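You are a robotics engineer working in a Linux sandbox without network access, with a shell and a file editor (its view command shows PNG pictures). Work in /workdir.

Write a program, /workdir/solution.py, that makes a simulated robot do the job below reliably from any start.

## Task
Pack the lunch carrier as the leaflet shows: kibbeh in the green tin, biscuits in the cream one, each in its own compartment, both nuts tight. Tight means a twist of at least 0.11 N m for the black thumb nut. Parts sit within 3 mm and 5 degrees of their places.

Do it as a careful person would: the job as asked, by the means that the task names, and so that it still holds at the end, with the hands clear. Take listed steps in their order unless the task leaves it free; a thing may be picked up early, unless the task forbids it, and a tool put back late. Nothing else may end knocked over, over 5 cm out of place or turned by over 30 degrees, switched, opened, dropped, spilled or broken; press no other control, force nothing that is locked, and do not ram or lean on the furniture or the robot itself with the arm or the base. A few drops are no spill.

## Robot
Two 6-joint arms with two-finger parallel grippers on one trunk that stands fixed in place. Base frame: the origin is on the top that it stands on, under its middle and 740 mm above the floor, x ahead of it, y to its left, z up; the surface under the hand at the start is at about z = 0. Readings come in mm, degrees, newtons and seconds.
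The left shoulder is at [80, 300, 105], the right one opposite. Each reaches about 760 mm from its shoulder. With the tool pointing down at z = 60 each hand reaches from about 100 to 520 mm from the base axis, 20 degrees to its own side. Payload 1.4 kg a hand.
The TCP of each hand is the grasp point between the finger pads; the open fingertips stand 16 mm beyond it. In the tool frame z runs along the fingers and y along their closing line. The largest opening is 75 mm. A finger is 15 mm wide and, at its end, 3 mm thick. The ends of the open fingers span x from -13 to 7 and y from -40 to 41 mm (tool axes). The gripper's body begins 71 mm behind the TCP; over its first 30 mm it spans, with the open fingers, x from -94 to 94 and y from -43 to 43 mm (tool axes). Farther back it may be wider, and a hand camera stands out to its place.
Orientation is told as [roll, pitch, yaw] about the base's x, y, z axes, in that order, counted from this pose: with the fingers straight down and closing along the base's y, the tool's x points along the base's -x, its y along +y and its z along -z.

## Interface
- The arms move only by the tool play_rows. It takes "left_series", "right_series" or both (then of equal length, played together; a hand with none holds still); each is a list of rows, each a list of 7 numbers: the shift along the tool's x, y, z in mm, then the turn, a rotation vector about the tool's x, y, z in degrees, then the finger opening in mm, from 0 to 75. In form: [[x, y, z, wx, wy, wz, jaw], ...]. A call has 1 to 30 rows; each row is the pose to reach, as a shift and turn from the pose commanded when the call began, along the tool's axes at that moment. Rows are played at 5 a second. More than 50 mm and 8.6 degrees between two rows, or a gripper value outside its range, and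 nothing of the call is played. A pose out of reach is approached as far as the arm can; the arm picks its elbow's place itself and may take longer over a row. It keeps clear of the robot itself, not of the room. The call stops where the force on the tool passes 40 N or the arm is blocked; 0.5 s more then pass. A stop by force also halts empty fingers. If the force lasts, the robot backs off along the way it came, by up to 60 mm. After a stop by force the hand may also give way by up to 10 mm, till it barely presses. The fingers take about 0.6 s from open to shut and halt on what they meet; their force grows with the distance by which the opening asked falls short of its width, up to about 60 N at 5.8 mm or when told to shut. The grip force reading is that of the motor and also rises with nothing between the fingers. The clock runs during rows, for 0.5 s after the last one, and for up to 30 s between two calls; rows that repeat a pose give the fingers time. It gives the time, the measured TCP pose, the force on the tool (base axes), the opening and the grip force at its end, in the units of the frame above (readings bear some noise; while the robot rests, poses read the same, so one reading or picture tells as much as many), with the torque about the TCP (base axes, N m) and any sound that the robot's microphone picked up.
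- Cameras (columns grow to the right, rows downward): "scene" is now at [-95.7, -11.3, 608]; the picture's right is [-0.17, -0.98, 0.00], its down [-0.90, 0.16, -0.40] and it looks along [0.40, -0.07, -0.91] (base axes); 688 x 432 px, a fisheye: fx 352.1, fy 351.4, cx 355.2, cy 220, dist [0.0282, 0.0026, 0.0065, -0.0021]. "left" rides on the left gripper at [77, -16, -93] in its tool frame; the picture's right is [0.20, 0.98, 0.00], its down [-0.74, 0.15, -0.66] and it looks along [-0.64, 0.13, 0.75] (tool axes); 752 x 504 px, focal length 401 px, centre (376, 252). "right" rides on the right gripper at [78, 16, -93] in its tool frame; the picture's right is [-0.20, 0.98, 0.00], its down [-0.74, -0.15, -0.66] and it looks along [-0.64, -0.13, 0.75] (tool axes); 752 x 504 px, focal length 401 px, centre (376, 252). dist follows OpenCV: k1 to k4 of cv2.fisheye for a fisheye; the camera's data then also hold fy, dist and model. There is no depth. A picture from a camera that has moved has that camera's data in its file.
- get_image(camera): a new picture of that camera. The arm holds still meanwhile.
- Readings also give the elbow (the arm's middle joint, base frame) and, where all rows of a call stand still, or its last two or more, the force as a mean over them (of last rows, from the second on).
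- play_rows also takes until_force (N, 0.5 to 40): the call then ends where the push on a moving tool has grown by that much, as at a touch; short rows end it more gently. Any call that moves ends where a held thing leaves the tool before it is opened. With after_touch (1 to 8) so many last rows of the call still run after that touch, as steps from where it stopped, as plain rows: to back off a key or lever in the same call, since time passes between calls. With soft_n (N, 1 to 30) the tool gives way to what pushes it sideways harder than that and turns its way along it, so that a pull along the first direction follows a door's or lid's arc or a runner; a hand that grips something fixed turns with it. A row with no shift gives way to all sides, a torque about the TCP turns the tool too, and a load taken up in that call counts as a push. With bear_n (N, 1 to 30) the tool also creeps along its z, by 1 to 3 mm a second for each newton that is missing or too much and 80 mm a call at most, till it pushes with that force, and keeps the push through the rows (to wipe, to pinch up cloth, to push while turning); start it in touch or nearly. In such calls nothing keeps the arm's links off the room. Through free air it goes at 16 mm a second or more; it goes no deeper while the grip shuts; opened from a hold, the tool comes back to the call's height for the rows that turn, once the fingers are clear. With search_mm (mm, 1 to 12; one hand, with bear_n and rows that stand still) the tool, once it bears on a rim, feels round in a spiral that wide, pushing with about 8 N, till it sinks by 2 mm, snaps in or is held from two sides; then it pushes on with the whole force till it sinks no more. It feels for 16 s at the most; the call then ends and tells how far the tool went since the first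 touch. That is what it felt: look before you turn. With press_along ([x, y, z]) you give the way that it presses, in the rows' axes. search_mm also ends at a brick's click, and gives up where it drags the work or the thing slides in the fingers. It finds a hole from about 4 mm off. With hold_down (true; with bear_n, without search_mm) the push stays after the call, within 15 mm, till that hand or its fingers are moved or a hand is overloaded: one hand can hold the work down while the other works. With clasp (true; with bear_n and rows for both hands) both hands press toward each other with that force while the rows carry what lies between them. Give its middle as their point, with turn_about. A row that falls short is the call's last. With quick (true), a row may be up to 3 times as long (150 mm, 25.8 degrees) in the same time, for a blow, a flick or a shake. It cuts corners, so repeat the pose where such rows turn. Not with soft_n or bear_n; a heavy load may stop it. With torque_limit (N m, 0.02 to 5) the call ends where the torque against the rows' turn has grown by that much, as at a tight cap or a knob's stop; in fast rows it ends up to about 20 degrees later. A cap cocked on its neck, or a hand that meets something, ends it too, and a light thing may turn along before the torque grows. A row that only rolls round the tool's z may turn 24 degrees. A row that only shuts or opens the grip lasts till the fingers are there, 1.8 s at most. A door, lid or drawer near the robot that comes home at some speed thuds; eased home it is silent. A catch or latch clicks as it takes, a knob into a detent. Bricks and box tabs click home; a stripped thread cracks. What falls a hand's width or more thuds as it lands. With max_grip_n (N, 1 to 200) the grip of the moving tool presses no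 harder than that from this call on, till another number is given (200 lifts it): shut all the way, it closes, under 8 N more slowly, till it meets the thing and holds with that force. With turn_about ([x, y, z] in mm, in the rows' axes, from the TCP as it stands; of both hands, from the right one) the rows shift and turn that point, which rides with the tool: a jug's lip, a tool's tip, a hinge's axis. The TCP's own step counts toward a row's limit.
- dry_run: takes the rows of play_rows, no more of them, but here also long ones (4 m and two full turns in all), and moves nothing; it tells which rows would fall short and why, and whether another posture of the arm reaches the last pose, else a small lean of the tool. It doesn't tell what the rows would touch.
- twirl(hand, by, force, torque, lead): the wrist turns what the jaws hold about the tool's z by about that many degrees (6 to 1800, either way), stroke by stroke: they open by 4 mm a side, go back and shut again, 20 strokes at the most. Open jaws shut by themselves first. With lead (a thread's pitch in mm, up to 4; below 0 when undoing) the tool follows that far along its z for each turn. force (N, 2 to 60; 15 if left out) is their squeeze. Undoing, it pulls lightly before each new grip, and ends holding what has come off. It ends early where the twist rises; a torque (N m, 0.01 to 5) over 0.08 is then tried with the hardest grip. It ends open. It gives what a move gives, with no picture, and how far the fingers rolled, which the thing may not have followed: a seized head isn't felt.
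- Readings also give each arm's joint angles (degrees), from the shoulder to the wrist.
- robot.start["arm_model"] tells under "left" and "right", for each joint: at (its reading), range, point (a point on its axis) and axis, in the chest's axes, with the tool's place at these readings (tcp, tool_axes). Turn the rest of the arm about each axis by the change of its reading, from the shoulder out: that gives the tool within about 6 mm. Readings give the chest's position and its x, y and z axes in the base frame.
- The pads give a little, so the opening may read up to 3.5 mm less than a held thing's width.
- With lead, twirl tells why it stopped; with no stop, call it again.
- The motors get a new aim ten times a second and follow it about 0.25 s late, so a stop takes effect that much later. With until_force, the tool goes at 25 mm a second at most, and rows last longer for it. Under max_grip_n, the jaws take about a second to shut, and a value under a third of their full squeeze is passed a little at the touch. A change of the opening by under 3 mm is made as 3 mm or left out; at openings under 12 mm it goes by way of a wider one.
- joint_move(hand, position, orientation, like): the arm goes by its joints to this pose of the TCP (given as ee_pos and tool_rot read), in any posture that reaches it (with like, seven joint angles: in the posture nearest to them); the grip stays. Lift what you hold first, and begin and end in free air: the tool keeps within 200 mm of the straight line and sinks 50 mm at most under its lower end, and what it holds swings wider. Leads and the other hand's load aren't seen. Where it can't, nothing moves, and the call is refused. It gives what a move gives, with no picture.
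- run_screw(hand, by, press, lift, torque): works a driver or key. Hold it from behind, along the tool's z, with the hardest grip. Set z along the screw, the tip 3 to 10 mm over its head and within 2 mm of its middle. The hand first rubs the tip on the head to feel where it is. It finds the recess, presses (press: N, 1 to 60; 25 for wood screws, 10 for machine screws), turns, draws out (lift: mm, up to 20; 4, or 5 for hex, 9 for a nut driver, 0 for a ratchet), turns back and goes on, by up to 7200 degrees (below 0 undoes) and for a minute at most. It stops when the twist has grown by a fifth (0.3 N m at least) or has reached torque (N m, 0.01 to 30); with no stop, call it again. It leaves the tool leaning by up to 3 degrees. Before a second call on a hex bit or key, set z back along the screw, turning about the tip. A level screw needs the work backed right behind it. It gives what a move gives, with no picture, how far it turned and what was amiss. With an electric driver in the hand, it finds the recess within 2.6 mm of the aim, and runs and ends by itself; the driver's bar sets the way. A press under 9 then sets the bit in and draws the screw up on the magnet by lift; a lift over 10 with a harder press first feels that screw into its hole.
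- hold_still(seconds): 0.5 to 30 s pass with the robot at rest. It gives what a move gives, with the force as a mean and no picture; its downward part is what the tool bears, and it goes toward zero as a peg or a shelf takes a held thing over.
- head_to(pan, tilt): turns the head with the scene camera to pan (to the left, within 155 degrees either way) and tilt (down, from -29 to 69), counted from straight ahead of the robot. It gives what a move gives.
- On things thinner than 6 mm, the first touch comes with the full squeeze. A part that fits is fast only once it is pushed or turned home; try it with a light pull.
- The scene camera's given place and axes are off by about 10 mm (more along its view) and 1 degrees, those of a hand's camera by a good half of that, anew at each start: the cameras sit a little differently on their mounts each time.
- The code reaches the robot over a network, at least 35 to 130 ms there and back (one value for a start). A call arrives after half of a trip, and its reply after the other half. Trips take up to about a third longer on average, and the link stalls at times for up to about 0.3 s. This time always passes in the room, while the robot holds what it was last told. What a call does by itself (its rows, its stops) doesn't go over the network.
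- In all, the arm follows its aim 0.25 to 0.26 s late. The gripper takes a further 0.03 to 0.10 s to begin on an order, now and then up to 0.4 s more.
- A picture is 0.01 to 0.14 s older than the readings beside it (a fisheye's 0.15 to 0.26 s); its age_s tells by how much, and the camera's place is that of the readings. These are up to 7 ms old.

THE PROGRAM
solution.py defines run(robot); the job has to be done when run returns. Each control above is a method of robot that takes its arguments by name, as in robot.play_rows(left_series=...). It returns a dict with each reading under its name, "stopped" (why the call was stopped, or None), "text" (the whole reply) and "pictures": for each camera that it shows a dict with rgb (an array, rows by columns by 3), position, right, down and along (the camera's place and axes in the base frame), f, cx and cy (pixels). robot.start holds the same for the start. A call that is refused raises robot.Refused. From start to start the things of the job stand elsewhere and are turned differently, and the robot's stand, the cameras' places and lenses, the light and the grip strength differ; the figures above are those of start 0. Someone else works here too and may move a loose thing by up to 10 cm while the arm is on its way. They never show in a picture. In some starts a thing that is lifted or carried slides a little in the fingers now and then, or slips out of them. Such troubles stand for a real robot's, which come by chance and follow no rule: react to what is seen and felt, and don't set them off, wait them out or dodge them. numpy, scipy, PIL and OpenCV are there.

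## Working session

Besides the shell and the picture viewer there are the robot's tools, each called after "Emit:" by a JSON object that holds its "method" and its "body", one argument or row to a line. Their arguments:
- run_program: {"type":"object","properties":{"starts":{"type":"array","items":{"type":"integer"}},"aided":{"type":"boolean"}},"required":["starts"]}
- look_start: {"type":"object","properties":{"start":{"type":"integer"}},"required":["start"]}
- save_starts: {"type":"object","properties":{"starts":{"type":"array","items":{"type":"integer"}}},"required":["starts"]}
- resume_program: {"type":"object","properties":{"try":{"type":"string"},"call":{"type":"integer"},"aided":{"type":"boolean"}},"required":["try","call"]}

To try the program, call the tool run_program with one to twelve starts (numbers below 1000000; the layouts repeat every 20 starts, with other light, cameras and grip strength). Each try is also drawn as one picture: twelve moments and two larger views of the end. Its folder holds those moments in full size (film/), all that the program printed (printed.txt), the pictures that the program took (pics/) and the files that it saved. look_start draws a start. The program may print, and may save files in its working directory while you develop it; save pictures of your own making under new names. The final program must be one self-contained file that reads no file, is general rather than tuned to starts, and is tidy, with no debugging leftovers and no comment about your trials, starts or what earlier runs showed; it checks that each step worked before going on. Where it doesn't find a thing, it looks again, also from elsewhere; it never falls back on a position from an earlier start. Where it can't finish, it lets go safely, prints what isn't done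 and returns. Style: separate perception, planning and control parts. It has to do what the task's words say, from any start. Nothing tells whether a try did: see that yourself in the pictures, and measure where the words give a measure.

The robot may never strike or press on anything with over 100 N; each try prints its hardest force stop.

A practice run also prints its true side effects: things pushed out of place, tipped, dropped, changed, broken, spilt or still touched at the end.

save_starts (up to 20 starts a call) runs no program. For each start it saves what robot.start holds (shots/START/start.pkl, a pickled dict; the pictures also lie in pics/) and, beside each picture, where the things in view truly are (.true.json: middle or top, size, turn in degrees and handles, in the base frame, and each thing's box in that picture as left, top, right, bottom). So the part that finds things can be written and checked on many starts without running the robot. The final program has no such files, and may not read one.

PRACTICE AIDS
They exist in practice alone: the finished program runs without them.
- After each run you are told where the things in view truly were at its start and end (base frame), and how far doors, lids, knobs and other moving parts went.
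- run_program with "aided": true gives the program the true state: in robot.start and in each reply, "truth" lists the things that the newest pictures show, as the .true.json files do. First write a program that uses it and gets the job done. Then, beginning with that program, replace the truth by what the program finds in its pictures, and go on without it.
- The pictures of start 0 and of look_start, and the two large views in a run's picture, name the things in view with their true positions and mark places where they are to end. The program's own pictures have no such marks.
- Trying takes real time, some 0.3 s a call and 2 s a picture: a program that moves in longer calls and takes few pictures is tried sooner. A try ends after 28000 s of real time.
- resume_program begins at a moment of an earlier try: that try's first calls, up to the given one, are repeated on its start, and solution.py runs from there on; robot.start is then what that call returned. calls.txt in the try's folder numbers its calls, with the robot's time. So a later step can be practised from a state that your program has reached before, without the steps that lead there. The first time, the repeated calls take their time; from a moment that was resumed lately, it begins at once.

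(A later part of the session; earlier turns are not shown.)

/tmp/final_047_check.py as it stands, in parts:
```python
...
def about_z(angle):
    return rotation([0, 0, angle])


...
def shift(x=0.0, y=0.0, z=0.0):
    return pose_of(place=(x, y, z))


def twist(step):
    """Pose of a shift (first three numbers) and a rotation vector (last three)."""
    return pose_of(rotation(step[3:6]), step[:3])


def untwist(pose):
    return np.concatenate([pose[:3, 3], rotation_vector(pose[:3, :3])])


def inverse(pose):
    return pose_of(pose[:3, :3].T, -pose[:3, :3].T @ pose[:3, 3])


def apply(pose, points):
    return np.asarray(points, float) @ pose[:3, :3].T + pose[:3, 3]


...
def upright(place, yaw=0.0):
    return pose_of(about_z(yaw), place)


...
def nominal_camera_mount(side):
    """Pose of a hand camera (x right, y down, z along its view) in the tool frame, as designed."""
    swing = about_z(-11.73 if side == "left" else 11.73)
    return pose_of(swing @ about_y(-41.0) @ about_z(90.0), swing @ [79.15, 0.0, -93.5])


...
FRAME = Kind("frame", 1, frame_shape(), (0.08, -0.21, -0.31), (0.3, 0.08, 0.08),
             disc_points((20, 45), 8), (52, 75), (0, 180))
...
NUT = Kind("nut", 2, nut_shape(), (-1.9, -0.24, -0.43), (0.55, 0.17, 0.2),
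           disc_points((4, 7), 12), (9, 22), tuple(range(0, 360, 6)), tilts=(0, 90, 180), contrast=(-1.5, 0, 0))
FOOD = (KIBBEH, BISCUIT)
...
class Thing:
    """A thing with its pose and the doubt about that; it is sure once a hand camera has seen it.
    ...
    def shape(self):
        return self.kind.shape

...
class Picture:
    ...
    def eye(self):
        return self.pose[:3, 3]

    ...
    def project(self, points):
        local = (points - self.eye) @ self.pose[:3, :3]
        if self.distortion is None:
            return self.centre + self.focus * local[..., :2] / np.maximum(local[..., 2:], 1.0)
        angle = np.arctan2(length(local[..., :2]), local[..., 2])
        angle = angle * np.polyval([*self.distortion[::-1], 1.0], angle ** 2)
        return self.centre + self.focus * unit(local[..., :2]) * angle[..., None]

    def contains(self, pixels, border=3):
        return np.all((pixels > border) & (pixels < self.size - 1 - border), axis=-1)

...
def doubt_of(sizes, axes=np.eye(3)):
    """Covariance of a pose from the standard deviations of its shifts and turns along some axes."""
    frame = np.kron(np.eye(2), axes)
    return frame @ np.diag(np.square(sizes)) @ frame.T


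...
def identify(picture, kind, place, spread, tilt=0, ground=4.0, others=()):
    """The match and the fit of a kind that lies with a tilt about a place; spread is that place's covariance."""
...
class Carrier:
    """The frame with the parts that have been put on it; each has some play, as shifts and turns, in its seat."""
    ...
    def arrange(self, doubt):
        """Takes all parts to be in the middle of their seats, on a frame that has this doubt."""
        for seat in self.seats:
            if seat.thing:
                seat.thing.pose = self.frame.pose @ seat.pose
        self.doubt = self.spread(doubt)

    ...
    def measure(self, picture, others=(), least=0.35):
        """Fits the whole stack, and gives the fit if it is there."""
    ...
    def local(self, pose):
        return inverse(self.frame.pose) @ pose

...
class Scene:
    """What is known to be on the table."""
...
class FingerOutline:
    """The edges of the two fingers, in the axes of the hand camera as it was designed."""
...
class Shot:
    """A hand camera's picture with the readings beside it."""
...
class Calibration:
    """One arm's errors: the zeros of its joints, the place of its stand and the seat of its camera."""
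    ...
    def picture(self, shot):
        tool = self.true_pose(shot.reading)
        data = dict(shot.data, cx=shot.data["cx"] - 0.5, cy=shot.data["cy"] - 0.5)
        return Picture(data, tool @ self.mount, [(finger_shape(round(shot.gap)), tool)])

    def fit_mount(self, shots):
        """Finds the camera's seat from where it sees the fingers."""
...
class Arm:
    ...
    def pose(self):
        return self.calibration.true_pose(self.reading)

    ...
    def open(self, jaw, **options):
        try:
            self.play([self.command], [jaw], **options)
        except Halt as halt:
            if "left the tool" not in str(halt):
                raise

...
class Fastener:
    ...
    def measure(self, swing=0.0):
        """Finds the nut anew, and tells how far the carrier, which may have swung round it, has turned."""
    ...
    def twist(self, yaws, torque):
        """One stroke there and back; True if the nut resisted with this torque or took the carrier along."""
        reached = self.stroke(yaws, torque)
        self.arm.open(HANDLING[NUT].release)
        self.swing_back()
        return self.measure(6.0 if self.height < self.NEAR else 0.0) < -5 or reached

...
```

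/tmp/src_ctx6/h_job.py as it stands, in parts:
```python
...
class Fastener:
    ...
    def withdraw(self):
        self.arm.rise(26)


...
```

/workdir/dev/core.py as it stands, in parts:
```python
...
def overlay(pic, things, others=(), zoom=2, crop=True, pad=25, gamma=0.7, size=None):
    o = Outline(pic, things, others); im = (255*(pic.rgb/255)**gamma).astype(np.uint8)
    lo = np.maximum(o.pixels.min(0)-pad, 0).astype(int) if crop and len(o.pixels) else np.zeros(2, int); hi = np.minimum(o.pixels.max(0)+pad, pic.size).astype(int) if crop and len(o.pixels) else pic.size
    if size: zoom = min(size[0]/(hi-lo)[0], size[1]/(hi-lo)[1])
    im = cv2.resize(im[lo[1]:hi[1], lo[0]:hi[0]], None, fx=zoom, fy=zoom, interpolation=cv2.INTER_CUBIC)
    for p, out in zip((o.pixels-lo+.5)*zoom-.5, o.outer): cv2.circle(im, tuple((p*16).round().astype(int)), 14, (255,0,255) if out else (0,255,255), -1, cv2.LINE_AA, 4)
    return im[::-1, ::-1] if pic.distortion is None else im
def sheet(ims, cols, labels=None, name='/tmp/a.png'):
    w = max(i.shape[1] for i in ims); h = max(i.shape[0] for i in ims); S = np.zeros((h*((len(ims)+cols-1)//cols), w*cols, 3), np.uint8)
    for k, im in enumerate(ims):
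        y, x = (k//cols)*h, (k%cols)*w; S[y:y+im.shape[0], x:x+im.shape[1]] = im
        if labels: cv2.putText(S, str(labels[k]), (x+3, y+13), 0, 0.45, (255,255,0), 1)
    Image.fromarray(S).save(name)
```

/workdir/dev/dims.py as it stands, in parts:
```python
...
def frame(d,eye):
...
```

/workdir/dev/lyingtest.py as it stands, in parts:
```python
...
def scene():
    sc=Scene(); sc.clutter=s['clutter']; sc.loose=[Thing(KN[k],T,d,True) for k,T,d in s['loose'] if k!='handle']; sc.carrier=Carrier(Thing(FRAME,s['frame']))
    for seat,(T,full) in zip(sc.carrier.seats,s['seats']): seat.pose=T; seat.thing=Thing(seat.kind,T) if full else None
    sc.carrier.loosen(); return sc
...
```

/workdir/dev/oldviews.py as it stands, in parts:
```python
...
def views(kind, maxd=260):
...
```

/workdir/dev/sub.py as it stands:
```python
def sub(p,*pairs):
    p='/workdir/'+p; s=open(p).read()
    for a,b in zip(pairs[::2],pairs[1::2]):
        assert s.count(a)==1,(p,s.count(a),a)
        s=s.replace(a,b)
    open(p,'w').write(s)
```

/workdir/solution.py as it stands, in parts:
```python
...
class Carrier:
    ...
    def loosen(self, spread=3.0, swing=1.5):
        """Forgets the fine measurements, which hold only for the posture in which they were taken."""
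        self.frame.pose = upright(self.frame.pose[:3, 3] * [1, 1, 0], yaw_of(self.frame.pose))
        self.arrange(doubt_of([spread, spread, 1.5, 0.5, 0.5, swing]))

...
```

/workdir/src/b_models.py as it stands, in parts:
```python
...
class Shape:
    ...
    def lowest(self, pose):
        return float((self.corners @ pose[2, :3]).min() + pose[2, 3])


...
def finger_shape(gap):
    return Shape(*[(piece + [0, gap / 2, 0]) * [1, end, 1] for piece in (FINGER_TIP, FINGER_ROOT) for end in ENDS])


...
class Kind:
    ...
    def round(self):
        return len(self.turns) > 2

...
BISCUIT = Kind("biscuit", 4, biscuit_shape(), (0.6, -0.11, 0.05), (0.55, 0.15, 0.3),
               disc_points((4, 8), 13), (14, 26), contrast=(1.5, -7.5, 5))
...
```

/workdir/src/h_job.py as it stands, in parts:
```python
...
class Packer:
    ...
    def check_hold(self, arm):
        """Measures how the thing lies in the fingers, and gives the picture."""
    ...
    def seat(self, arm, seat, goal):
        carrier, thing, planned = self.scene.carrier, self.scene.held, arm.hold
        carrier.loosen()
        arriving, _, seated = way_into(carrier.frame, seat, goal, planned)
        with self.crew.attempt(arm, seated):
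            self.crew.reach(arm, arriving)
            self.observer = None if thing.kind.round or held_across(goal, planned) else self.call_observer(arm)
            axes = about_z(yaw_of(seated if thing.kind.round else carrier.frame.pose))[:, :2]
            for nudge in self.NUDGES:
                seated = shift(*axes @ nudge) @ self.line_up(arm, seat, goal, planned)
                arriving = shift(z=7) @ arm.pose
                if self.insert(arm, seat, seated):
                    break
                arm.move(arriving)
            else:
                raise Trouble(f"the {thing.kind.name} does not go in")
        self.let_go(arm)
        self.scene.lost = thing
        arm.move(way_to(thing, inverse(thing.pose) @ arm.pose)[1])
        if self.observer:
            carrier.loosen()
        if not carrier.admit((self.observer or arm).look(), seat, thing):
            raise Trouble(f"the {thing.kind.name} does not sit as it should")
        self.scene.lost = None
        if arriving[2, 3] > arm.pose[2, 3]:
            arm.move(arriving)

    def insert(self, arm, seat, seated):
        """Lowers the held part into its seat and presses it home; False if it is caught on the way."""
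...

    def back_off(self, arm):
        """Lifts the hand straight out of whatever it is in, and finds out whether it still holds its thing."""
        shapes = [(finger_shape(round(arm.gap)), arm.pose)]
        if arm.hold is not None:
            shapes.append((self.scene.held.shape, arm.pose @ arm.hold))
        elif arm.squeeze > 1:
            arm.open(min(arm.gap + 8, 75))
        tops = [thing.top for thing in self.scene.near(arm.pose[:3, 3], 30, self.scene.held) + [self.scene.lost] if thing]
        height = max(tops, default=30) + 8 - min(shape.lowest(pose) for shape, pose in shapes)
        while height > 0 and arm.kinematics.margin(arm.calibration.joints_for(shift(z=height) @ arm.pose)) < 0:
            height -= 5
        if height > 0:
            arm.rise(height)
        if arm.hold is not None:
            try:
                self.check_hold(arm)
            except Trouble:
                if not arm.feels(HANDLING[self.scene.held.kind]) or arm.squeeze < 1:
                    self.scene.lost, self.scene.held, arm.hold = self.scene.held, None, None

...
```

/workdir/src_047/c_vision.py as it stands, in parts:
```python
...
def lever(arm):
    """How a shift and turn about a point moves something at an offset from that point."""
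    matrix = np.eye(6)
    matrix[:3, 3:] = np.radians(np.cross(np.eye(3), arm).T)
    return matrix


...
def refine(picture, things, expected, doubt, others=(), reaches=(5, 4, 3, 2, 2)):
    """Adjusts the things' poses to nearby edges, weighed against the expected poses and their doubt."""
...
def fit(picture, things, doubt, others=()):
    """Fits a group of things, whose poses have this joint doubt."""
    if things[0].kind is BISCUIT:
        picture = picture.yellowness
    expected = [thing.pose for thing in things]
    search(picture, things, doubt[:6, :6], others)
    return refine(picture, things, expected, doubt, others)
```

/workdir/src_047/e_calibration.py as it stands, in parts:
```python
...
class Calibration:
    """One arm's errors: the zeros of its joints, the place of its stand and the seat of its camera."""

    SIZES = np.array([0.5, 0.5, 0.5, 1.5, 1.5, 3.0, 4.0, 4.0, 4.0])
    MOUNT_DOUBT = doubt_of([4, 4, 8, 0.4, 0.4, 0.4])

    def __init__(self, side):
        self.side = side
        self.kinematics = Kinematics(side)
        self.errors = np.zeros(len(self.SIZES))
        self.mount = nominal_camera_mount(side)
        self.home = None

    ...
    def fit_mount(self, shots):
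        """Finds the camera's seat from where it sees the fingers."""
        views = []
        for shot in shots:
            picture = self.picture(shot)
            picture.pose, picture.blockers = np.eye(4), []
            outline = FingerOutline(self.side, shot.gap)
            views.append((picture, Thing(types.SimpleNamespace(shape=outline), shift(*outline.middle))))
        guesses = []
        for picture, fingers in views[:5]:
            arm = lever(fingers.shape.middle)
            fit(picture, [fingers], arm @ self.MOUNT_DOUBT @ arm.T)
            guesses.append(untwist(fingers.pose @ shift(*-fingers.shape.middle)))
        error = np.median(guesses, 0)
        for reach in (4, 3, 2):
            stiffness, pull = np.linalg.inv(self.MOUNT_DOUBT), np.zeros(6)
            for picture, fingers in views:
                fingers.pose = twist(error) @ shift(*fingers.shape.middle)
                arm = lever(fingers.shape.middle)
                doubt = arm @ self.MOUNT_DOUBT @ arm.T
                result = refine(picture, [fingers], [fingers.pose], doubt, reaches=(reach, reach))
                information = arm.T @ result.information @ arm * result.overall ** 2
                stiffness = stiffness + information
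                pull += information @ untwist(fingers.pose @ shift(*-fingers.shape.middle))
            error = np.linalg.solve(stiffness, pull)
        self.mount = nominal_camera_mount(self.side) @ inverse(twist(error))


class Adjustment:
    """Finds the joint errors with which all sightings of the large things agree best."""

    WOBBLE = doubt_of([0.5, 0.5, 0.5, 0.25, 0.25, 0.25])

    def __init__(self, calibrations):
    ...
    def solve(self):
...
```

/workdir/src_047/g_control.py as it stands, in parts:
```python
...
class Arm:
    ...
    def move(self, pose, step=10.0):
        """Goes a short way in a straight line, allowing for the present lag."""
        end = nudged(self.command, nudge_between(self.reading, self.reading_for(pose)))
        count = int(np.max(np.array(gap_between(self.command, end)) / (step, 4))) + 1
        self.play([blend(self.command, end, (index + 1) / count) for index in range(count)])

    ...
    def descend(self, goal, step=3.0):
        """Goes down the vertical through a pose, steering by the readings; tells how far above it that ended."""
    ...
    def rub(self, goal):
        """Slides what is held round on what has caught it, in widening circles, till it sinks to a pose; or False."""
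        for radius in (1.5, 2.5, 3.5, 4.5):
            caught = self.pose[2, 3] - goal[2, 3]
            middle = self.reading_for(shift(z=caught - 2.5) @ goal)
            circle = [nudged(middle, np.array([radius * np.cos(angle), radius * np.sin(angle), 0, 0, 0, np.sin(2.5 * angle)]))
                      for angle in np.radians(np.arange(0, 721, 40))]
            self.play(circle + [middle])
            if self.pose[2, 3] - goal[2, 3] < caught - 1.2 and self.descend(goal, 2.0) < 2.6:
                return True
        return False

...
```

```bash
cd /workdir && cat dev/core.py | head -30; grep -n "def biscuit_shape" -A8 src/b_models.py; cat > /tmp/m111.py <<'E'
exec(open('dev/core.py').read())
import json,glob,os,sys
np.set_printoptions(suppress=True,precision=1,linewidth=200)
def load(f,side,gap):
    d=json.load(open(f[:-4]+'.json')); d['rgb']=cv2.imread(f)[...,::-1].copy()
    P=np.eye(4); P[:3,0]=d['right']; P[:3,1]=d['down']; P[:3,2]=d['along']; P[:3,3]=d['position']
    u,_,v=np.linalg.svd(P[:3,:3]); P[:3,:3]=u@v
    return Shot(d,P@inverse(nominal_camera_mount(side)),gap)
def mount(run,side):
    fs=sorted(glob.glob(f'runs/{run}/pics/*_{side}.png'),key=lambda f:int(os.path.basename(f).split('_')[0]))
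    sc=sorted(int(os.path.basename(f).split('_')[0]) for f in glob.glob(f'runs/{run}/pics/*_scene.png'))[2]
    fs=[f for f in fs[1:] if int(os.path.basename(f).split('_')[0])<sc]
    c=Calibration(side); c.fit_mount([load(f,side,g) for f,g in zip(fs,itertools.cycle((75,55,25)))])
    print(run,side,len(fs),'f',load(fs[0],side,0).data['f'],untwist(inverse(nominal_camera_mount(side))@c.mount)); return c
if __name__=='__main__':
  c=mount('047_start111','right'); mount('047_start111','left')
  for s in (100,101,102,103): mount(f'047_start{s}','right')
  for f,gap in (('047_start111/pics/468',46),('047_start111/pics/471',46),('048_start111/pics/485',46.2)):
    sh=load(f'runs/{f}_right.png','right',gap); p=c.picture(sh)
    for z in (2,8,14):
        m,t=identify(p,BISCUIT,np.array([327,-323,0.]),np.diag([9,9,6])**2,0,z)
        print(f,z,round(m,2),t.pose[:3,3],'tips above base',finger_shape(33).lowest(sh.reading)-t.pose[2,3], 'in tool',(inverse(sh.reading)@t.pose)[:3,3])
E
time python /tmp/m111.py
```

```text
import glob, sys, os
sys.path.insert(0,'/workdir/dev')
exec(compile(''.join(open(f).read() for f in sorted(glob.glob('/workdir/src/*.py'))),'/tmp/all.py','exec'))
open('/tmp/all.py','w').write(''.join(open(f).read() for f in sorted(glob.glob('/workdir/src/*.py'))))
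import pickle, json, time, logs
from PIL import Image
np.set_printoptions(suppress=True, precision=2, linewidth=200)
def overlay(pic, things, others=(), zoom=2, crop=True, pad=25, gamma=0.7, size=None):
    o = Outline(pic, things, others); im = (255*(pic.rgb/255)**gamma).astype(np.uint8)
    lo = np.maximum(o.pixels.min(0)-pad, 0).astype(int) if crop and len(o.pixels) else np.zeros(2, int); hi = np.minimum(o.pixels.max(0)+pad, pic.size).astype(int) if crop and len(o.pixels) else pic.size
    if size: zoom = min(size[0]/(hi-lo)[0], size[1]/(hi-lo)[1])
    im = cv2.resize(im[lo[1]:hi[1], lo[0]:hi[0]], None, fx=zoom, fy=zoom, interpolation=cv2.INTER_CUBIC)
    for p, out in zip((o.pixels-lo+.5)*zoom-.5, o.outer): cv2.circle(im, tuple((p*16).round().astype(int)), 14, (255,0,255) if out else (0,255,255), -1, cv2.LINE_AA, 4)
    return im[::-1, ::-1] if pic.distortion is None else im
def sheet(ims, cols, labels=None, name='/tmp/a.png'):
    w = max(i.shape[1] for i in ims); h = max(i.shape[0] for i in ims); S = np.zeros((h*((len(ims)+cols-1)//cols), w*cols, 3), np.uint8)
    for k, im in enumerate(ims):
        y, x = (k//cols)*h, (k%cols)*w; S[y:y+im.shape[0], x:x+im.shape[1]] = im
        if labels: cv2.putText(S, str(labels[k]), (x+3, y+13), 0, 0.45, (255,255,0), 1)
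    Image.fromarray(S).save(name)
191:def biscuit_shape():
192-    return Shape(turned([(15, 0), (17, 4), (17, 10), (15, 17), (10.5, 23), (5, 25.7), (1, 26)]))
193-
194-
195-FINGER_TIP = np.concatenate([box((-7, 6), (0, 2.5), [15]), box((-14, 6), (0, 4.5), [5]), box((-35, 6), (0, 9), [-18])])
196-FINGER_ROOT = np.concatenate([box((-35, 6), (0, 9), [-18]), box((-54, 6), (0, 18), [-39]),
197-                              box((-70, 6), (0, 25), [-55, -71])])
198-HAND_BODY = [Solid(box((-94, 94), (-43, 43), (-101, -71))), Solid(rod((-44, 0, -100), (-44, 0, -200), 42, 8)),
199-             Solid(box((-40, 100), (-36, 36), (-135, -76)))]
047_start111 right 8 f 401.1 [-14.8   4.2  -9.    0.4   1.6  -0.3]
047_start111 left 8 f 401.1 [0.2 4.6 9.7 0.3 0.  0.2]
047_start100 right 8 f 401.1 [-5.7  2.3  1.6  0.1  1.  -0.3]
047_start101 right 8 f 401.1 [-3.6 -4.1 -6.3 -0.  -0.3  0.4]
047_start102 right 8 f 401.1 [-4.6 -2.   4.2  0.   0.5 -0.1]
047_start103 right 8 f 401.1 [ 5.7 -1.8 -1.3 -0.5 -0.5  0.4]
047_start111/pics/468 2 0.76 [ 319.1 -311.7   18.9] tips above base 64.61984585854212 in tool [ 9.1  1.5 81. ]
047_start111/pics/468 8 0.76 [ 319.1 -311.6   19. ] tips above base 64.5292951819429 in tool [ 9.2  1.5 80.9]
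047_start111/pics/468 14 0.76 [ 319.1 -311.7   19. ] tips above base 64.50383140533484 in tool [ 9.1  1.5 80.9]
047_start111/pics/471 2 0.72 [ 319.4 -313.3   18.6] tips above base 35.51334970793776 in tool [ 8.1 -3.1 51.3]
047_start111/pics/471 8 0.72 [ 319.4 -313.3   18.7] tips above base 35.45633918705364 in tool [ 8.1 -3.1 51.2]
047_start111/pics/471 14 0.72 [ 319.3 -313.3   18.7] tips above base 35.415257534675995 in tool [ 8.2 -3.1 51.2]
048_start111/pics/485 2 0.67 [ 321.1 -315.9   17. ] tips above base 2.9141892989592826 in tool [-0.2 -0.6 19.6]
048_start111/pics/485 8 0.65 [ 321.1 -316.1   17.1] tips above base 2.8908801598079634 in tool [-0.2 -0.8 19.6]
048_start111/pics/485 14 0.67 [ 321.  -315.8   17.2] tips above base 2.772403261632526 in tool [-0.  -0.6 19.5]
real	0m18.808s
user	0m16.310s
sys	0m2.580s
```

```bash
cd /workdir && sed -n 142,232p src/c_vision.py; cat > /tmp/m2.py <<'E'
__name__='x'
exec(open('/tmp/m111.py').read())
run,side='047_start111','right'
fs=sorted(glob.glob(f'runs/{run}/pics/*_{side}.png'),key=lambda f:int(os.path.basename(f).split('_')[0]))[1:9]
c=mount(run,side); err=inverse(c.mount)@nominal_camera_mount(side)
ims=[]
for f,g in zip(fs,itertools.cycle((75,55,25))):
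    p=Calibration(side).picture(load(f,side,g)); p.pose,p.blockers=np.eye(4),[]
    o=FingerOutline(side,g); t=Thing(types.SimpleNamespace(shape=o),shift(*o.middle)); arm=lever(o.middle)
    r=fit(p,[t],arm@Calibration.MOUNT_DOUBT@arm.T); print(f[-13:],g,round(r.overall,2),untwist(t.pose@shift(*-o.middle)))
    t.pose=err@shift(*o.middle); print('   final', round(refine(p,[t],[t.pose],1e-6*np.eye(6),reaches=(2,)).overall,2))
    ims.append(overlay(p,[t],zoom=1,crop=False))
sheet(ims[:4],2)
E
python /tmp/m2.py
```

```text
def search(picture, things, doubt, others=(), origin=None):
    """Moves a rigid group, within the doubt about its first member, to where the edges fit best."""
    starts = [thing.pose for thing in things]
    origin = starts[0][:3, 3] if origin is None else origin
    radius = things[0].shape.radius
    distance = length(origin - picture.eye)
    step = 2.5 * distance / picture.focus[0]
    view = np.roll(np.linalg.svd((origin - picture.eye)[None])[2], -1, 0).T
    spread = np.linalg.cholesky(view.T @ doubt[:3, :3] @ view)
    strides = [step, step, step * distance / radius] / np.diag(spread)
    grid = np.array(list(itertools.product(*[np.arange(-(2.7 // s), 2.7 // s + 1) * s for s in strides])))
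    grid = grid[length(grid) < 2.8]
    shifts = (grid @ spread.T @ view.T).astype(np.float32)
    turn_step = min(np.degrees(step / radius), 15.0)
    turn_count = min(2.5 * np.sqrt(doubt[5, 5]), 180) // turn_step
    best_score, best_poses = -np.inf, starts
    for angle in np.arange(-turn_count, turn_count + 1) * turn_step:
        for thing, start in zip(things, starts):
            thing.pose = turned_about(start, origin, [0, 0, angle])
        outline = Outline(picture, things, others)
        if outline.weights.sum() < 3:
            continue
        picks = np.searchsorted(np.cumsum(outline.weights), np.linspace(0.01, 0.99, 120) * outline.weights.sum())
        bins = np.round(np.arctan2(*outline.normals[picks].T[::-1]) * picture.DIRECTIONS / np.pi).astype(int)
        pixels = picture.project(outline.points[picks] + shifts[:, None]).round().astype(int).clip(0, picture.size - 1)
        scores = picture.edge_maps[bins % picture.DIRECTIONS, pixels[..., 1], pixels[..., 0]].mean(1)
        scores -= 0.004 * (length(grid) ** 2 + angle ** 2 / doubt[5, 5])
        if scores.max() > best_score:
            best_score = scores.max()
            best_poses = [shift(*shifts[scores.argmax()]) @ thing.pose for thing in things]
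    for thing, pose in zip(things, best_poses):
        thing.pose = pose


@dataclass
class Fit:
    """How well fitted things match a picture, and what the picture tells about their poses."""
    match: np.ndarray
    evidence: np.ndarray
    information: np.ndarray
    doubt: np.ndarray

    @property
    def overall(self):
        return float(self.match @ self.evidence / max(self.evidence.sum(), 1e-6))

    @property
    def support(self):
        """Grows with each edge that is found and falls with each that is not; hidden ones count for nothing."""
        return float((self.match - 0.4) @ self.evidence)


def refine(picture, things, expected, doubt, others=(), reaches=(5, 4, 3, 2, 2)):
    """Adjusts the things' poses to nearby edges, weighed against the expected poses and their doubt."""
    count = len(things)
    stiffness = np.linalg.inv(doubt)
    result = Fit(np.zeros(count), np.zeros(count), np.zeros_like(doubt), doubt)
    for reach in reaches:
        outline = Outline(picture, things, others)
        if len(outline.points) < 8:
            break
        offsets, strengths = picture.nearest_edges(outline.pixels, outline.normals, reach)
        pulls = np.stack([((picture.project(outline.points + 0.1 * axis) - outline.pixels) * outline.normals).sum(1)
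                          for axis in np.eye(3)], 1) / 0.1
        arms = outline.points - np.array([thing.pose[:3, 3] for thing in things])[outline.owners]
        slopes = np.zeros((len(pulls), count, 6))
        slopes[np.arange(len(pulls)), outline.owners] = np.hstack([pulls, np.radians(np.cross(arms, pulls))])
        slopes = slopes.reshape(len(pulls), -1)
        strayed = np.concatenate([nudge_between(pose, thing.pose) for pose, thing in zip(expected, things)])
        clear = np.clip(strengths / 2.5 - 0.4, 0, 1)
        step = np.zeros(6 * count)
        for _ in range(5):
            weights = outline.weights * clear / (1 + ((offsets - slopes @ step) / (0.3 * reach)) ** 2) / 0.6 ** 2
            information = slopes.T @ (slopes * weights[:, None])
            step = np.linalg.solve(information + stiffness, slopes.T @ (weights * offsets) - stiffness @ strayed)
        for thing, part in zip(things, step.reshape(-1, 6)):
            thing.pose = nudged(thing.pose, part)
        agreed = clear * np.exp(-0.5 * ((offsets - slopes @ step) / 0.9) ** 2)
        evidence = np.bincount(outline.owners, outline.weights, count)
        match = np.bincount(outline.owners, outline.weights * agreed, count) / np.maximum(evidence, 1e-6)
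        result = Fit(match, evidence, information, np.linalg.inv(information + stiffness))
    return result


def fit(picture, things, doubt, others=()):
    """Fits a group of things, whose poses have this joint doubt."""
    if things[0].kind is BISCUIT:
        picture = picture.yellowness
    expected = [thing.pose for thing in things]
    search(picture, things, doubt[:6, :6], others)
    return refine(picture, things, expected, doubt, others)
047_start111 right 8 f 401.1 [-14.8   4.2  -9.    0.4   1.6  -0.3]
040_right.png 75 0.51 [ 9.9 -2.3  8.4  0.6  0.  -0.6]
   final 0.39
044_right.png 55 0.57 [  9.9   0.6 -13.1   0.1  -0.4  -0. ]
   final 0.4
048_right.png 25 0.89 [11.8 -0.9 -2.3  0.2  0.2 -0.2]
   final 0.05
052_right.png 75 0.49 [10.3 -2.6  8.7 -0.  -0.1 -0.4]
   final 0.39
056_right.png 55 0.56 [10.1 -0.8  7.8  0.6  0.4 -0.2]
   final 0.34
059_right.png 25 0.8 [11.7 -0.5 -2.4  0.2  0.2 -0.1]
   final 0.2
063_right.png 75 0.58 [ 9.  -2.5 12.6 -0.   0.1 -0.1]
   final 0.39
067_right.png 55 0.62 [  7.2   0.9 -13.3   0.2   0.9  -0.2]
   final 0.37
```

View /tmp/a.png

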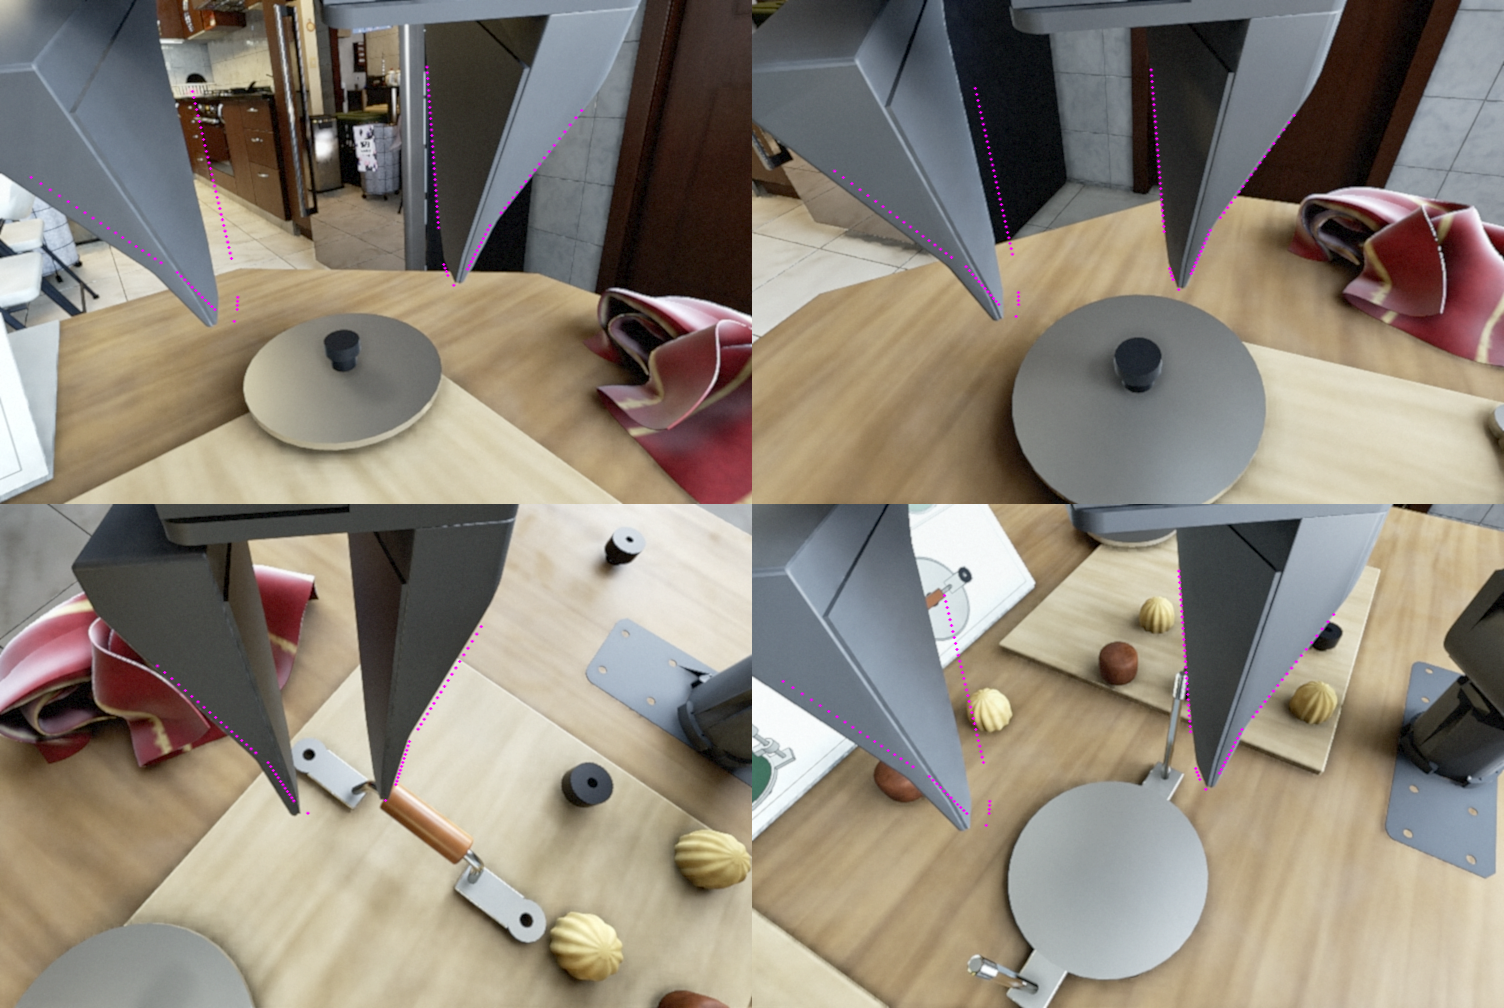

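```bash
cd /workdir && python - <<'E'
exec(open('dev/sub.py').read())
sub('src/e_calibration.py',
'MOUNT_DOUBT = doubt_of([4, 4, 8, 0.4, 0.4, 0.4])','MOUNT_DOUBT = doubt_of([7, 7, 9, 0.4, 0.4, 0.4])',
'''        guesses = []
        for picture, fingers in views[:5]:
            arm = lever(fingers.shape.middle)
            fit(picture, [fingers], arm @ self.MOUNT_DOUBT @ arm.T)
            guesses.append(untwist(fingers.pose @ shift(*-fingers.shape.middle)))
        error = np.median(guesses, 0)
        for reach in (4, 3, 2):
            stiffness, pull = np.linalg.inv(self.MOUNT_DOUBT), np.zeros(6)
            for picture, fingers in views:
                fingers.pose = twist(error) @ shift(*fingers.shape.middle)
                arm = lever(fingers.shape.middle)
                doubt = arm @ self.MOUNT_DOUBT @ arm.T
                result = refine(picture, [fingers], [fingers.pose], doubt, reaches=(reach, reach))
                information = arm.T @ result.information @ arm * result.overall ** 2
                stiffness = stiffness + information
                pull += information @ untwist(fingers.pose @ shift(*-fingers.shape.middle))
            error = np.linalg.solve(stiffness, pull)
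        self.mount = nominal_camera_mount(self.side) @ inverse(twist(error))
''',
'''        guesses = []
        for picture, fingers in views[:6]:
            arm = lever(fingers.shape.middle)
            fit(picture, [fingers], arm @ self.MOUNT_DOUBT @ arm.T)
            guesses.append(untwist(fingers.pose @ shift(*-fingers.shape.middle)))
        _, error = max((self.polish(views, guess, (4,)) for guess in guesses), key=lambda pair: pair[0])
        _, error = self.polish(views, error, (4, 3, 2))
        self.mount = nominal_camera_mount(self.side) @ inverse(twist(error))

    def polish(self, views, error, reaches):
        """How well the fingers of all views match near a guess at the camera's error, and a better guess."""
        for reach in reaches:
            stiffness, pull, matches = np.linalg.inv(self.MOUNT_DOUBT), np.zeros(6), []
            for picture, fingers in views:
                fingers.pose = twist(error) @ shift(*fingers.shape.middle)
                arm = lever(fingers.shape.middle)
                doubt = arm @ self.MOUNT_DOUBT @ arm.T
                result = refine(picture, [fingers], [fingers.pose], doubt, reaches=(reach, reach))
                information = arm.T @ result.information @ arm * result.overall ** 2
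                stiffness = stiffness + information
                pull += information @ untwist(fingers.pose @ shift(*-fingers.shape.middle))
                matches.append(result.overall)
            error = np.linalg.solve(stiffness, pull)
        return np.mean(matches), error
''')
E
cat > /tmp/m3.py <<'E'
import sys
__name__='x'
exec(open('/tmp/m111.py').read())
old={}; exec(''.join(open(f).read() for f in sorted(glob.glob('src_047/*.py'))),old)
last=[0]; pol=Calibration.polish
def p2(s,*a):
    r=pol(s,*a); last[0]=r[0]; return r
Calibration.polish=p2
side=sys.argv[1]
for run in sorted(glob.glob('runs/047_start*'))[::-1]+sorted(glob.glob('runs/045_start*')):
    fs=sorted(glob.glob(f'{run}/pics/*_{side}.png'),key=lambda f:int(os.path.basename(f).split('_')[0]))[1:9]
    shots=[load(f,side,g) for f,g in zip(fs,itertools.cycle((75,55,25)))]
    t=time.process_time(); c=Calibration(side); c.fit_mount(shots); t=time.process_time()-t; o=old['Calibration'](side); o.fit_mount(shots)
    print(run[5:],side,f'{t:.1f}s m{last[0]:.2f}',untwist(inverse(nominal_camera_mount(side))@c.mount),'diff',untwist(inverse(o.mount)@c.mount),flush=True)
E
(OMP_NUM_THREADS=1 timeout 170 python /tmp/m3.py left > /tmp/l.txt 2>&1 & OMP_NUM_THREADS=1 timeout 170 python /tmp/m3.py right > /tmp/r.txt 2>&1; wait); cat /tmp/l.txt /tmp/r.txt
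```

```text
047_start111 left 11.5s m0.90 [0.2 4.6 9.7 0.3 0.  0.2] diff [-0.  0. -0.  0.  0. -0.]
047_start110 left 10.6s m0.94 [ 3.1  1.   0.9  0.1 -0.3 -0.1] diff [-0.  0. -0.  0.  0.  0.]
047_start109 left 10.9s m0.94 [ 6.1  5.9 -1.8 -0.4 -0.4 -0.8] diff [ 0. -0.  0. -0. -0.  0.]
047_start108 left 11.0s m0.93 [-1.3 -5.4  1.4 -0.7  0.   0. ] diff [-0. -0.  0. -0. -0. -0.]
047_start107 left 12.1s m0.91 [ -0.6   1.9 -14.9  -0.1   0.2   0.5] diff [-0.1 -0.4  0.  -0.2  0.1  0.1]
047_start106 left 11.2s m0.93 [-2.9 -0.4 -2.1 -0.1 -0.9 -0.6] diff [-0.  0. -0.  0.  0.  0.]
047_start105 left 10.4s m0.89 [-3.9  2.8  1.   0.5 -0.1 -0.1] diff [-0.  0. -0.  0.  0. -0.]
047_start104 left 9.7s m0.91 [-3.1 -1.  -7.4 -0.   0.1  0.3] diff [-0. -0.  0. -0.  0. -0.]
047_start103 left 9.4s m0.71 [-7.1  3.1 -0.2 -0.2  0.6  0.4] diff [-0. -0.  0. -0.  0. -0.]
047_start102 left 9.3s m0.90 [-4.4  8.   6.   0.7 -0.2  0.2] diff [-0.  0. -0.  0.  0. -0.]
047_start101 left 8.9s m0.79 [-6.2  4.2 -2.8 -0.  -0.   0.2] diff [-0.  0. -0.  0.  0.  0.]
047_start100 left 8.8s m0.89 [ 2.2  6.8 -1.1 -0.3 -0.1  0.1] diff [ 0.  0. -0.  0.  0.  0.]
047_start111 right 11.7s m0.85 [-11.7   0.    3.4  -0.7  -0.2   0. ] diff [ 2.8 -4.1 12.6 -1.1 -1.8  0.3]
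047_start110 right 10.8s m0.88 [-3.6 -1.1  8.2 -0.4 -0.   0.2] diff [-0. -0.  0. -0.  0. -0.]
047_start109 right 11.0s m0.92 [ 0.7  1.6 -2.4  0.5 -0.4 -0.3] diff [-0. -0. -0. -0.  0. -0.]
047_start108 right 11.2s m0.92 [ 1.4 -5.1 -8.8  0.5 -0.2  0.3] diff [-0. -0.  0. -0.  0.  0.]
047_start107 right 10.8s m0.93 [-3.3 -3.9  1.9 -0.2  0.2 -0.3] diff [-0.  0. -0.  0.  0. -0.]
047_start106 right 10.3s m0.92 [-2.2  2.5 -2.9 -0.2 -0.3 -0.6] diff [-0.1 -0.2  0.  -0.1  0.  -0. ]
047_start105 right 11.1s m0.92 [-1.8  1.3 -1.7 -0.4  1.1  0.1] diff [-0.  0.  0.  0.  0.  0.]
047_start104 right 9.7s m0.93 [-1.7  1.7  4.8  0.6 -0.   0.5] diff [-0.  0. -0.  0.  0.  0.]
047_start103 right 9.3s m0.86 [ 5.6 -1.4 -1.4 -0.3 -0.4  0.5] diff [-0.1  0.3 -0.   0.1  0.   0.1]
047_start102 right 9.5s m0.94 [-4.6 -2.   4.2  0.   0.5 -0.1] diff [-0. -0.  0. -0.  0. -0.]
047_start101 right 9.5s m0.92 [-3.6 -4.2 -6.3 -0.  -0.3  0.4] diff [-0. -0.  0. -0.  0. -0.]
047_start100 right 9.0s m0.92 [-5.7  2.3  1.6  0.1  1.  -0.3] diff [-0.  0. -0.  0.  0. -0.]
045_start81 right 8.9s m0.91 [ -0.3   4.  -15.4  -0.4   0.5  -0.2] diff [-0.  0. -0.  0.  0. -0.]
```

```bash
cd /workdir && cat > /tmp/m4.py <<'E'
__name__='x'
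exec(open('/tmp/m111.py').read())
c=mount('047_start109','left')
def pic(n): return c.picture(load(f'runs/047_start109/pics/{n}_left.png','left',25))
def nut(p,tool):
    t=Thing(NUT,upright(apply(tool,[0,0,19])-[0,0,8],0)); r=fit(p,[t],doubt_of([4,4,4,4,4,1])); return t
sc=Scene(); sh=load('runs/047_start109/pics/1193_left.png','left',25); p=pic(1193); n=nut(p,sh.reading); print(n.pose[:3,3])
best=[]
for yaw in range(0,360,20):
    pl=n.pose[:3,3]*[1,1,0]+about_z(yaw)@[78,0,0]
    if not p.contains(p.project((pl+[0,0,90])[None]))[0]: continue
    car=Carrier(Thing(FRAME,upright(pl,yaw)))
    for s in car.seats:
        if s.kind not in FOOD and s.kind is not NUT: s.thing=Thing(s.kind,np.eye(4))
    car.arrange(doubt_of([7,7,5,2,2,5])); r=car.measure(p,[n]); 
    if r: best.append((r.overall,yaw,car))
print([(round(m,2),y) for m,y,_ in best]); car=max(best,key=lambda b:b[0])[2]
import copy
for k in (1193,1206,1210,1223,1227,1242,1246,1258,1262,1278):
    sh=load(f'runs/047_start109/pics/{k}_left.png','left',25); p=pic(k); n=nut(p,sh.reading)
    c2=copy.copy(car); poses=[t.pose for t in car.things]; d=car.doubt
    c2.arrange(doubt_of([3,3,1.5,.5,.5,1.5])); r2=c2.measure(p,[n],0); m2=r2.overall; z2=c2.frame.pose[:3,3]-poses[0][:3,3]
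    for t,T in zip(car.things,poses): t.pose=T
    r=car.measure(p,[n],0); print(k,'strict',round(r.overall,2),car.frame.pose[:3,3]-poses[0][:3,3],'loose',round(m2,2),z2,'nut',car.local(n.pose)[:3,3])
E
python /tmp/m4.py; grep -h " measure m" runs/04[45]_start*/trace.txt | sed 's/.* m\([0-9.]*\) .*/\1/' | sort -n | awk '{a[NR]=$1} END {print NR, a[1],a[3],a[10],a[int(NR*.01)],a[int(NR*.05)],a[int(NR*.5)]}'
```

```text
047_start109 left 8 f 401.1 [ 6.1  5.9 -1.8 -0.4 -0.4 -0.8]
[293.1 271.2 122.3]
[(0.39, 0), (0.39, 20), (0.38, 100), (0.38, 240), (0.77, 260), (0.75, 280), (0.37, 300), (0.38, 320), (0.4, 340)]
1193 strict 0.76 [ 0.1 -0.  -0.4] loose 0.76 [ 1. -0. -1.] nut [-77.8   1.6 120.8]
1206 strict 0.78 [-0.1  0.1 -0.5] loose 0.78 [ 0.9  0.1 -1.7] nut [-78.4   0.8 124.3]
1210 strict 0.78 [ 0.3 -0.3 -0.3] loose 0.79 [ 1.6 -0.3 -0.9] nut [-77.6   0.8 121.3]
1223 strict 0.77 [-0.2 -0.3 -0. ] loose 0.78 [ 0.2 -0.3 -0.7] nut [-78.1  -0.8 123.7]
1227 strict 0.77 [ 0.5  0.6 -0.7] loose 0.76 [0.7 0.5 0.2] nut [-78.2  -0.3 122.4]
1242 strict 0.76 [-0.1  0.7 -0.2] loose 0.77 [-0.   0.6  0.6] nut [-78.8   0.5 125.7]
1246 strict 0.79 [ 0.  -1.1 -0.2] loose 0.82 [ 0.1 -1.4  0.5] nut [-79.2  -0.2 121.5]
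1258 strict 0.77 [ 0.3 -0.2 -0.3] loose 0.69 [-0.1 -0.1  0.5] nut [-78.8  -1.2 124.9]
1262 strict 0.8 [-0.1 -0.   0.2] loose 0.76 [-1.1  0.1  2.6] nut [-78.7  -0.2 121.4]
1278 strict 0.3 [ 0.2 -0.2 -0.8] loose 0.42 [4.4 6.4 0.5] nut [-82.7  -4.1 123.1]
2694 0.43 0.47 0.54 0.58 0.67 0.79
```

```bash
cd /workdir && python - <<'E'
exec(open('dev/sub.py').read())
sub('src/g_control.py',
'''            if self.pose[2, 3] - goal[2, 3] < caught - 1.2 and self.descend(goal, 2.0) < 2.6:
                return True
''',
'''            if self.pose[2, 3] - goal[2, 3] < caught - 1.2:
                self.descend(goal, 2.0)
            if self.pose[2, 3] - goal[2, 3] < 4.2:
                return True
''',
'in widening circles, till it sinks to a pose; or False.','in widening circles, till it is nearly down at a pose; or False.')
sub('src/h_job.py',
'''                if self.insert(arm, seat, seated):
                    break
                arm.move(arriving)
''',
'''                if self.insert(arm, seat, seated) or not self.withdraw(arm, arriving):
                    break
''',
'''    def back_off(self, arm):
''',
'''    def withdraw(self, arm, pose):
        """Lifts the held part off again; False if it is a nut whose thread has caught.

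        That shows in the carrier's coming along, and the hand then goes back down.
        """
        carrier, held, caught = self.scene.carrier, self.scene.held, arm.pose
        arm.move(pose)
        if held.kind is not NUT:
            return True
        picture = self.check_hold(arm)
        for least in (0.45, 0.55):
            if carrier.measure(picture, [held], least):
                return True
            carrier.loosen()
        arm.move(caught)
        return False

    def back_off(self, arm):
''')
E
./mk.sh final && python dev/names.py; diff /tmp/final_047.py solution.py; awk 'length>130' solution.py | head; cp solution.py /tmp/final_049.py; cp -r src src_049
```

```text
undefined self in top
attribute? 1413 arm.T
attribute? 1142 arm.T
attribute? 1141 arm.T
attribute? 958 arm.T
attribute? 1328 arm.T
attribute? 1341 arm.T
attribute? 1343 arm.T
attribute? 1376 arm.T
1292c1292
<     MOUNT_DOUBT = doubt_of([4, 4, 8, 0.4, 0.4, 0.4])
---
>     MOUNT_DOUBT = doubt_of([7, 7, 9, 0.4, 0.4, 0.4])
1326c1326
<         for picture, fingers in views[:5]:
---
>         for picture, fingers in views[:6]:
1330,1332c1330,1337
<         error = np.median(guesses, 0)
<         for reach in (4, 3, 2):
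<             stiffness, pull = np.linalg.inv(self.MOUNT_DOUBT), np.zeros(6)
---
>         _, error = max((self.polish(views, guess, (4,)) for guess in guesses), key=lambda pair: pair[0])
>         _, error = self.polish(views, error, (4, 3, 2))
>         self.mount = nominal_camera_mount(self.side) @ inverse(twist(error))
> 
>     def polish(self, views, error, reaches):
>         """How well the fingers of all views match near a guess at the camera's error, and a better guess."""
>         for reach in reaches:
>             stiffness, pull, matches = np.linalg.inv(self.MOUNT_DOUBT), np.zeros(6), []
1340a1346
>                 matches.append(result.overall)
1342c1348
<         self.mount = nominal_camera_mount(self.side) @ inverse(twist(error))
---
>         return np.mean(matches), error
1932c1938
<         """Slides what is held round on what has caught it, in widening circles, till it sinks to a pose; or False."""
---
>         """Slides what is held round on what has caught it, in widening circles, till it is nearly down at a pose; or False."""
1939c1945,1947
<             if self.pose[2, 3] - goal[2, 3] < caught - 1.2 and self.descend(goal, 2.0) < 2.6:
---
>             if self.pose[2, 3] - goal[2, 3] < caught - 1.2:
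>                 self.descend(goal, 2.0)
>             if self.pose[2, 3] - goal[2, 3] < 4.2:
2330c2338
<                 if self.insert(arm, seat, seated):
---
>                 if self.insert(arm, seat, seated) or not self.withdraw(arm, arriving):
2332d2339
<                 arm.move(arriving)
2358a2366,2382
> 
>     def withdraw(self, arm, pose):
>         """Lifts the held part off again; False if it is a nut whose thread has caught.
> 
>         That shows in the carrier's coming along, and the hand then goes back down.
>         """
>         carrier, held, caught = self.scene.carrier, self.scene.held, arm.pose
>         arm.move(pose)
>         if held.kind is not NUT:
>             return True
>         picture = self.check_hold(arm)
>         for least in (0.45, 0.55):
>             if carrier.measure(picture, [held], least):
>                 return True
>             carrier.loosen()
>         arm.move(caught)
>         return False
        fit_swung(picture, held, self.slack(tool) + 9 * STEP_DOUBT, held.middle, held.pose[:3, 1], (0, 3, -3, 6, -6), carrier.things)
        found = [(match + 0.03, former)] + [identify(picture, thing.kind, thing.heart, np.diag([6, 6, 3]) ** 2, tilt, ground, others)
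```

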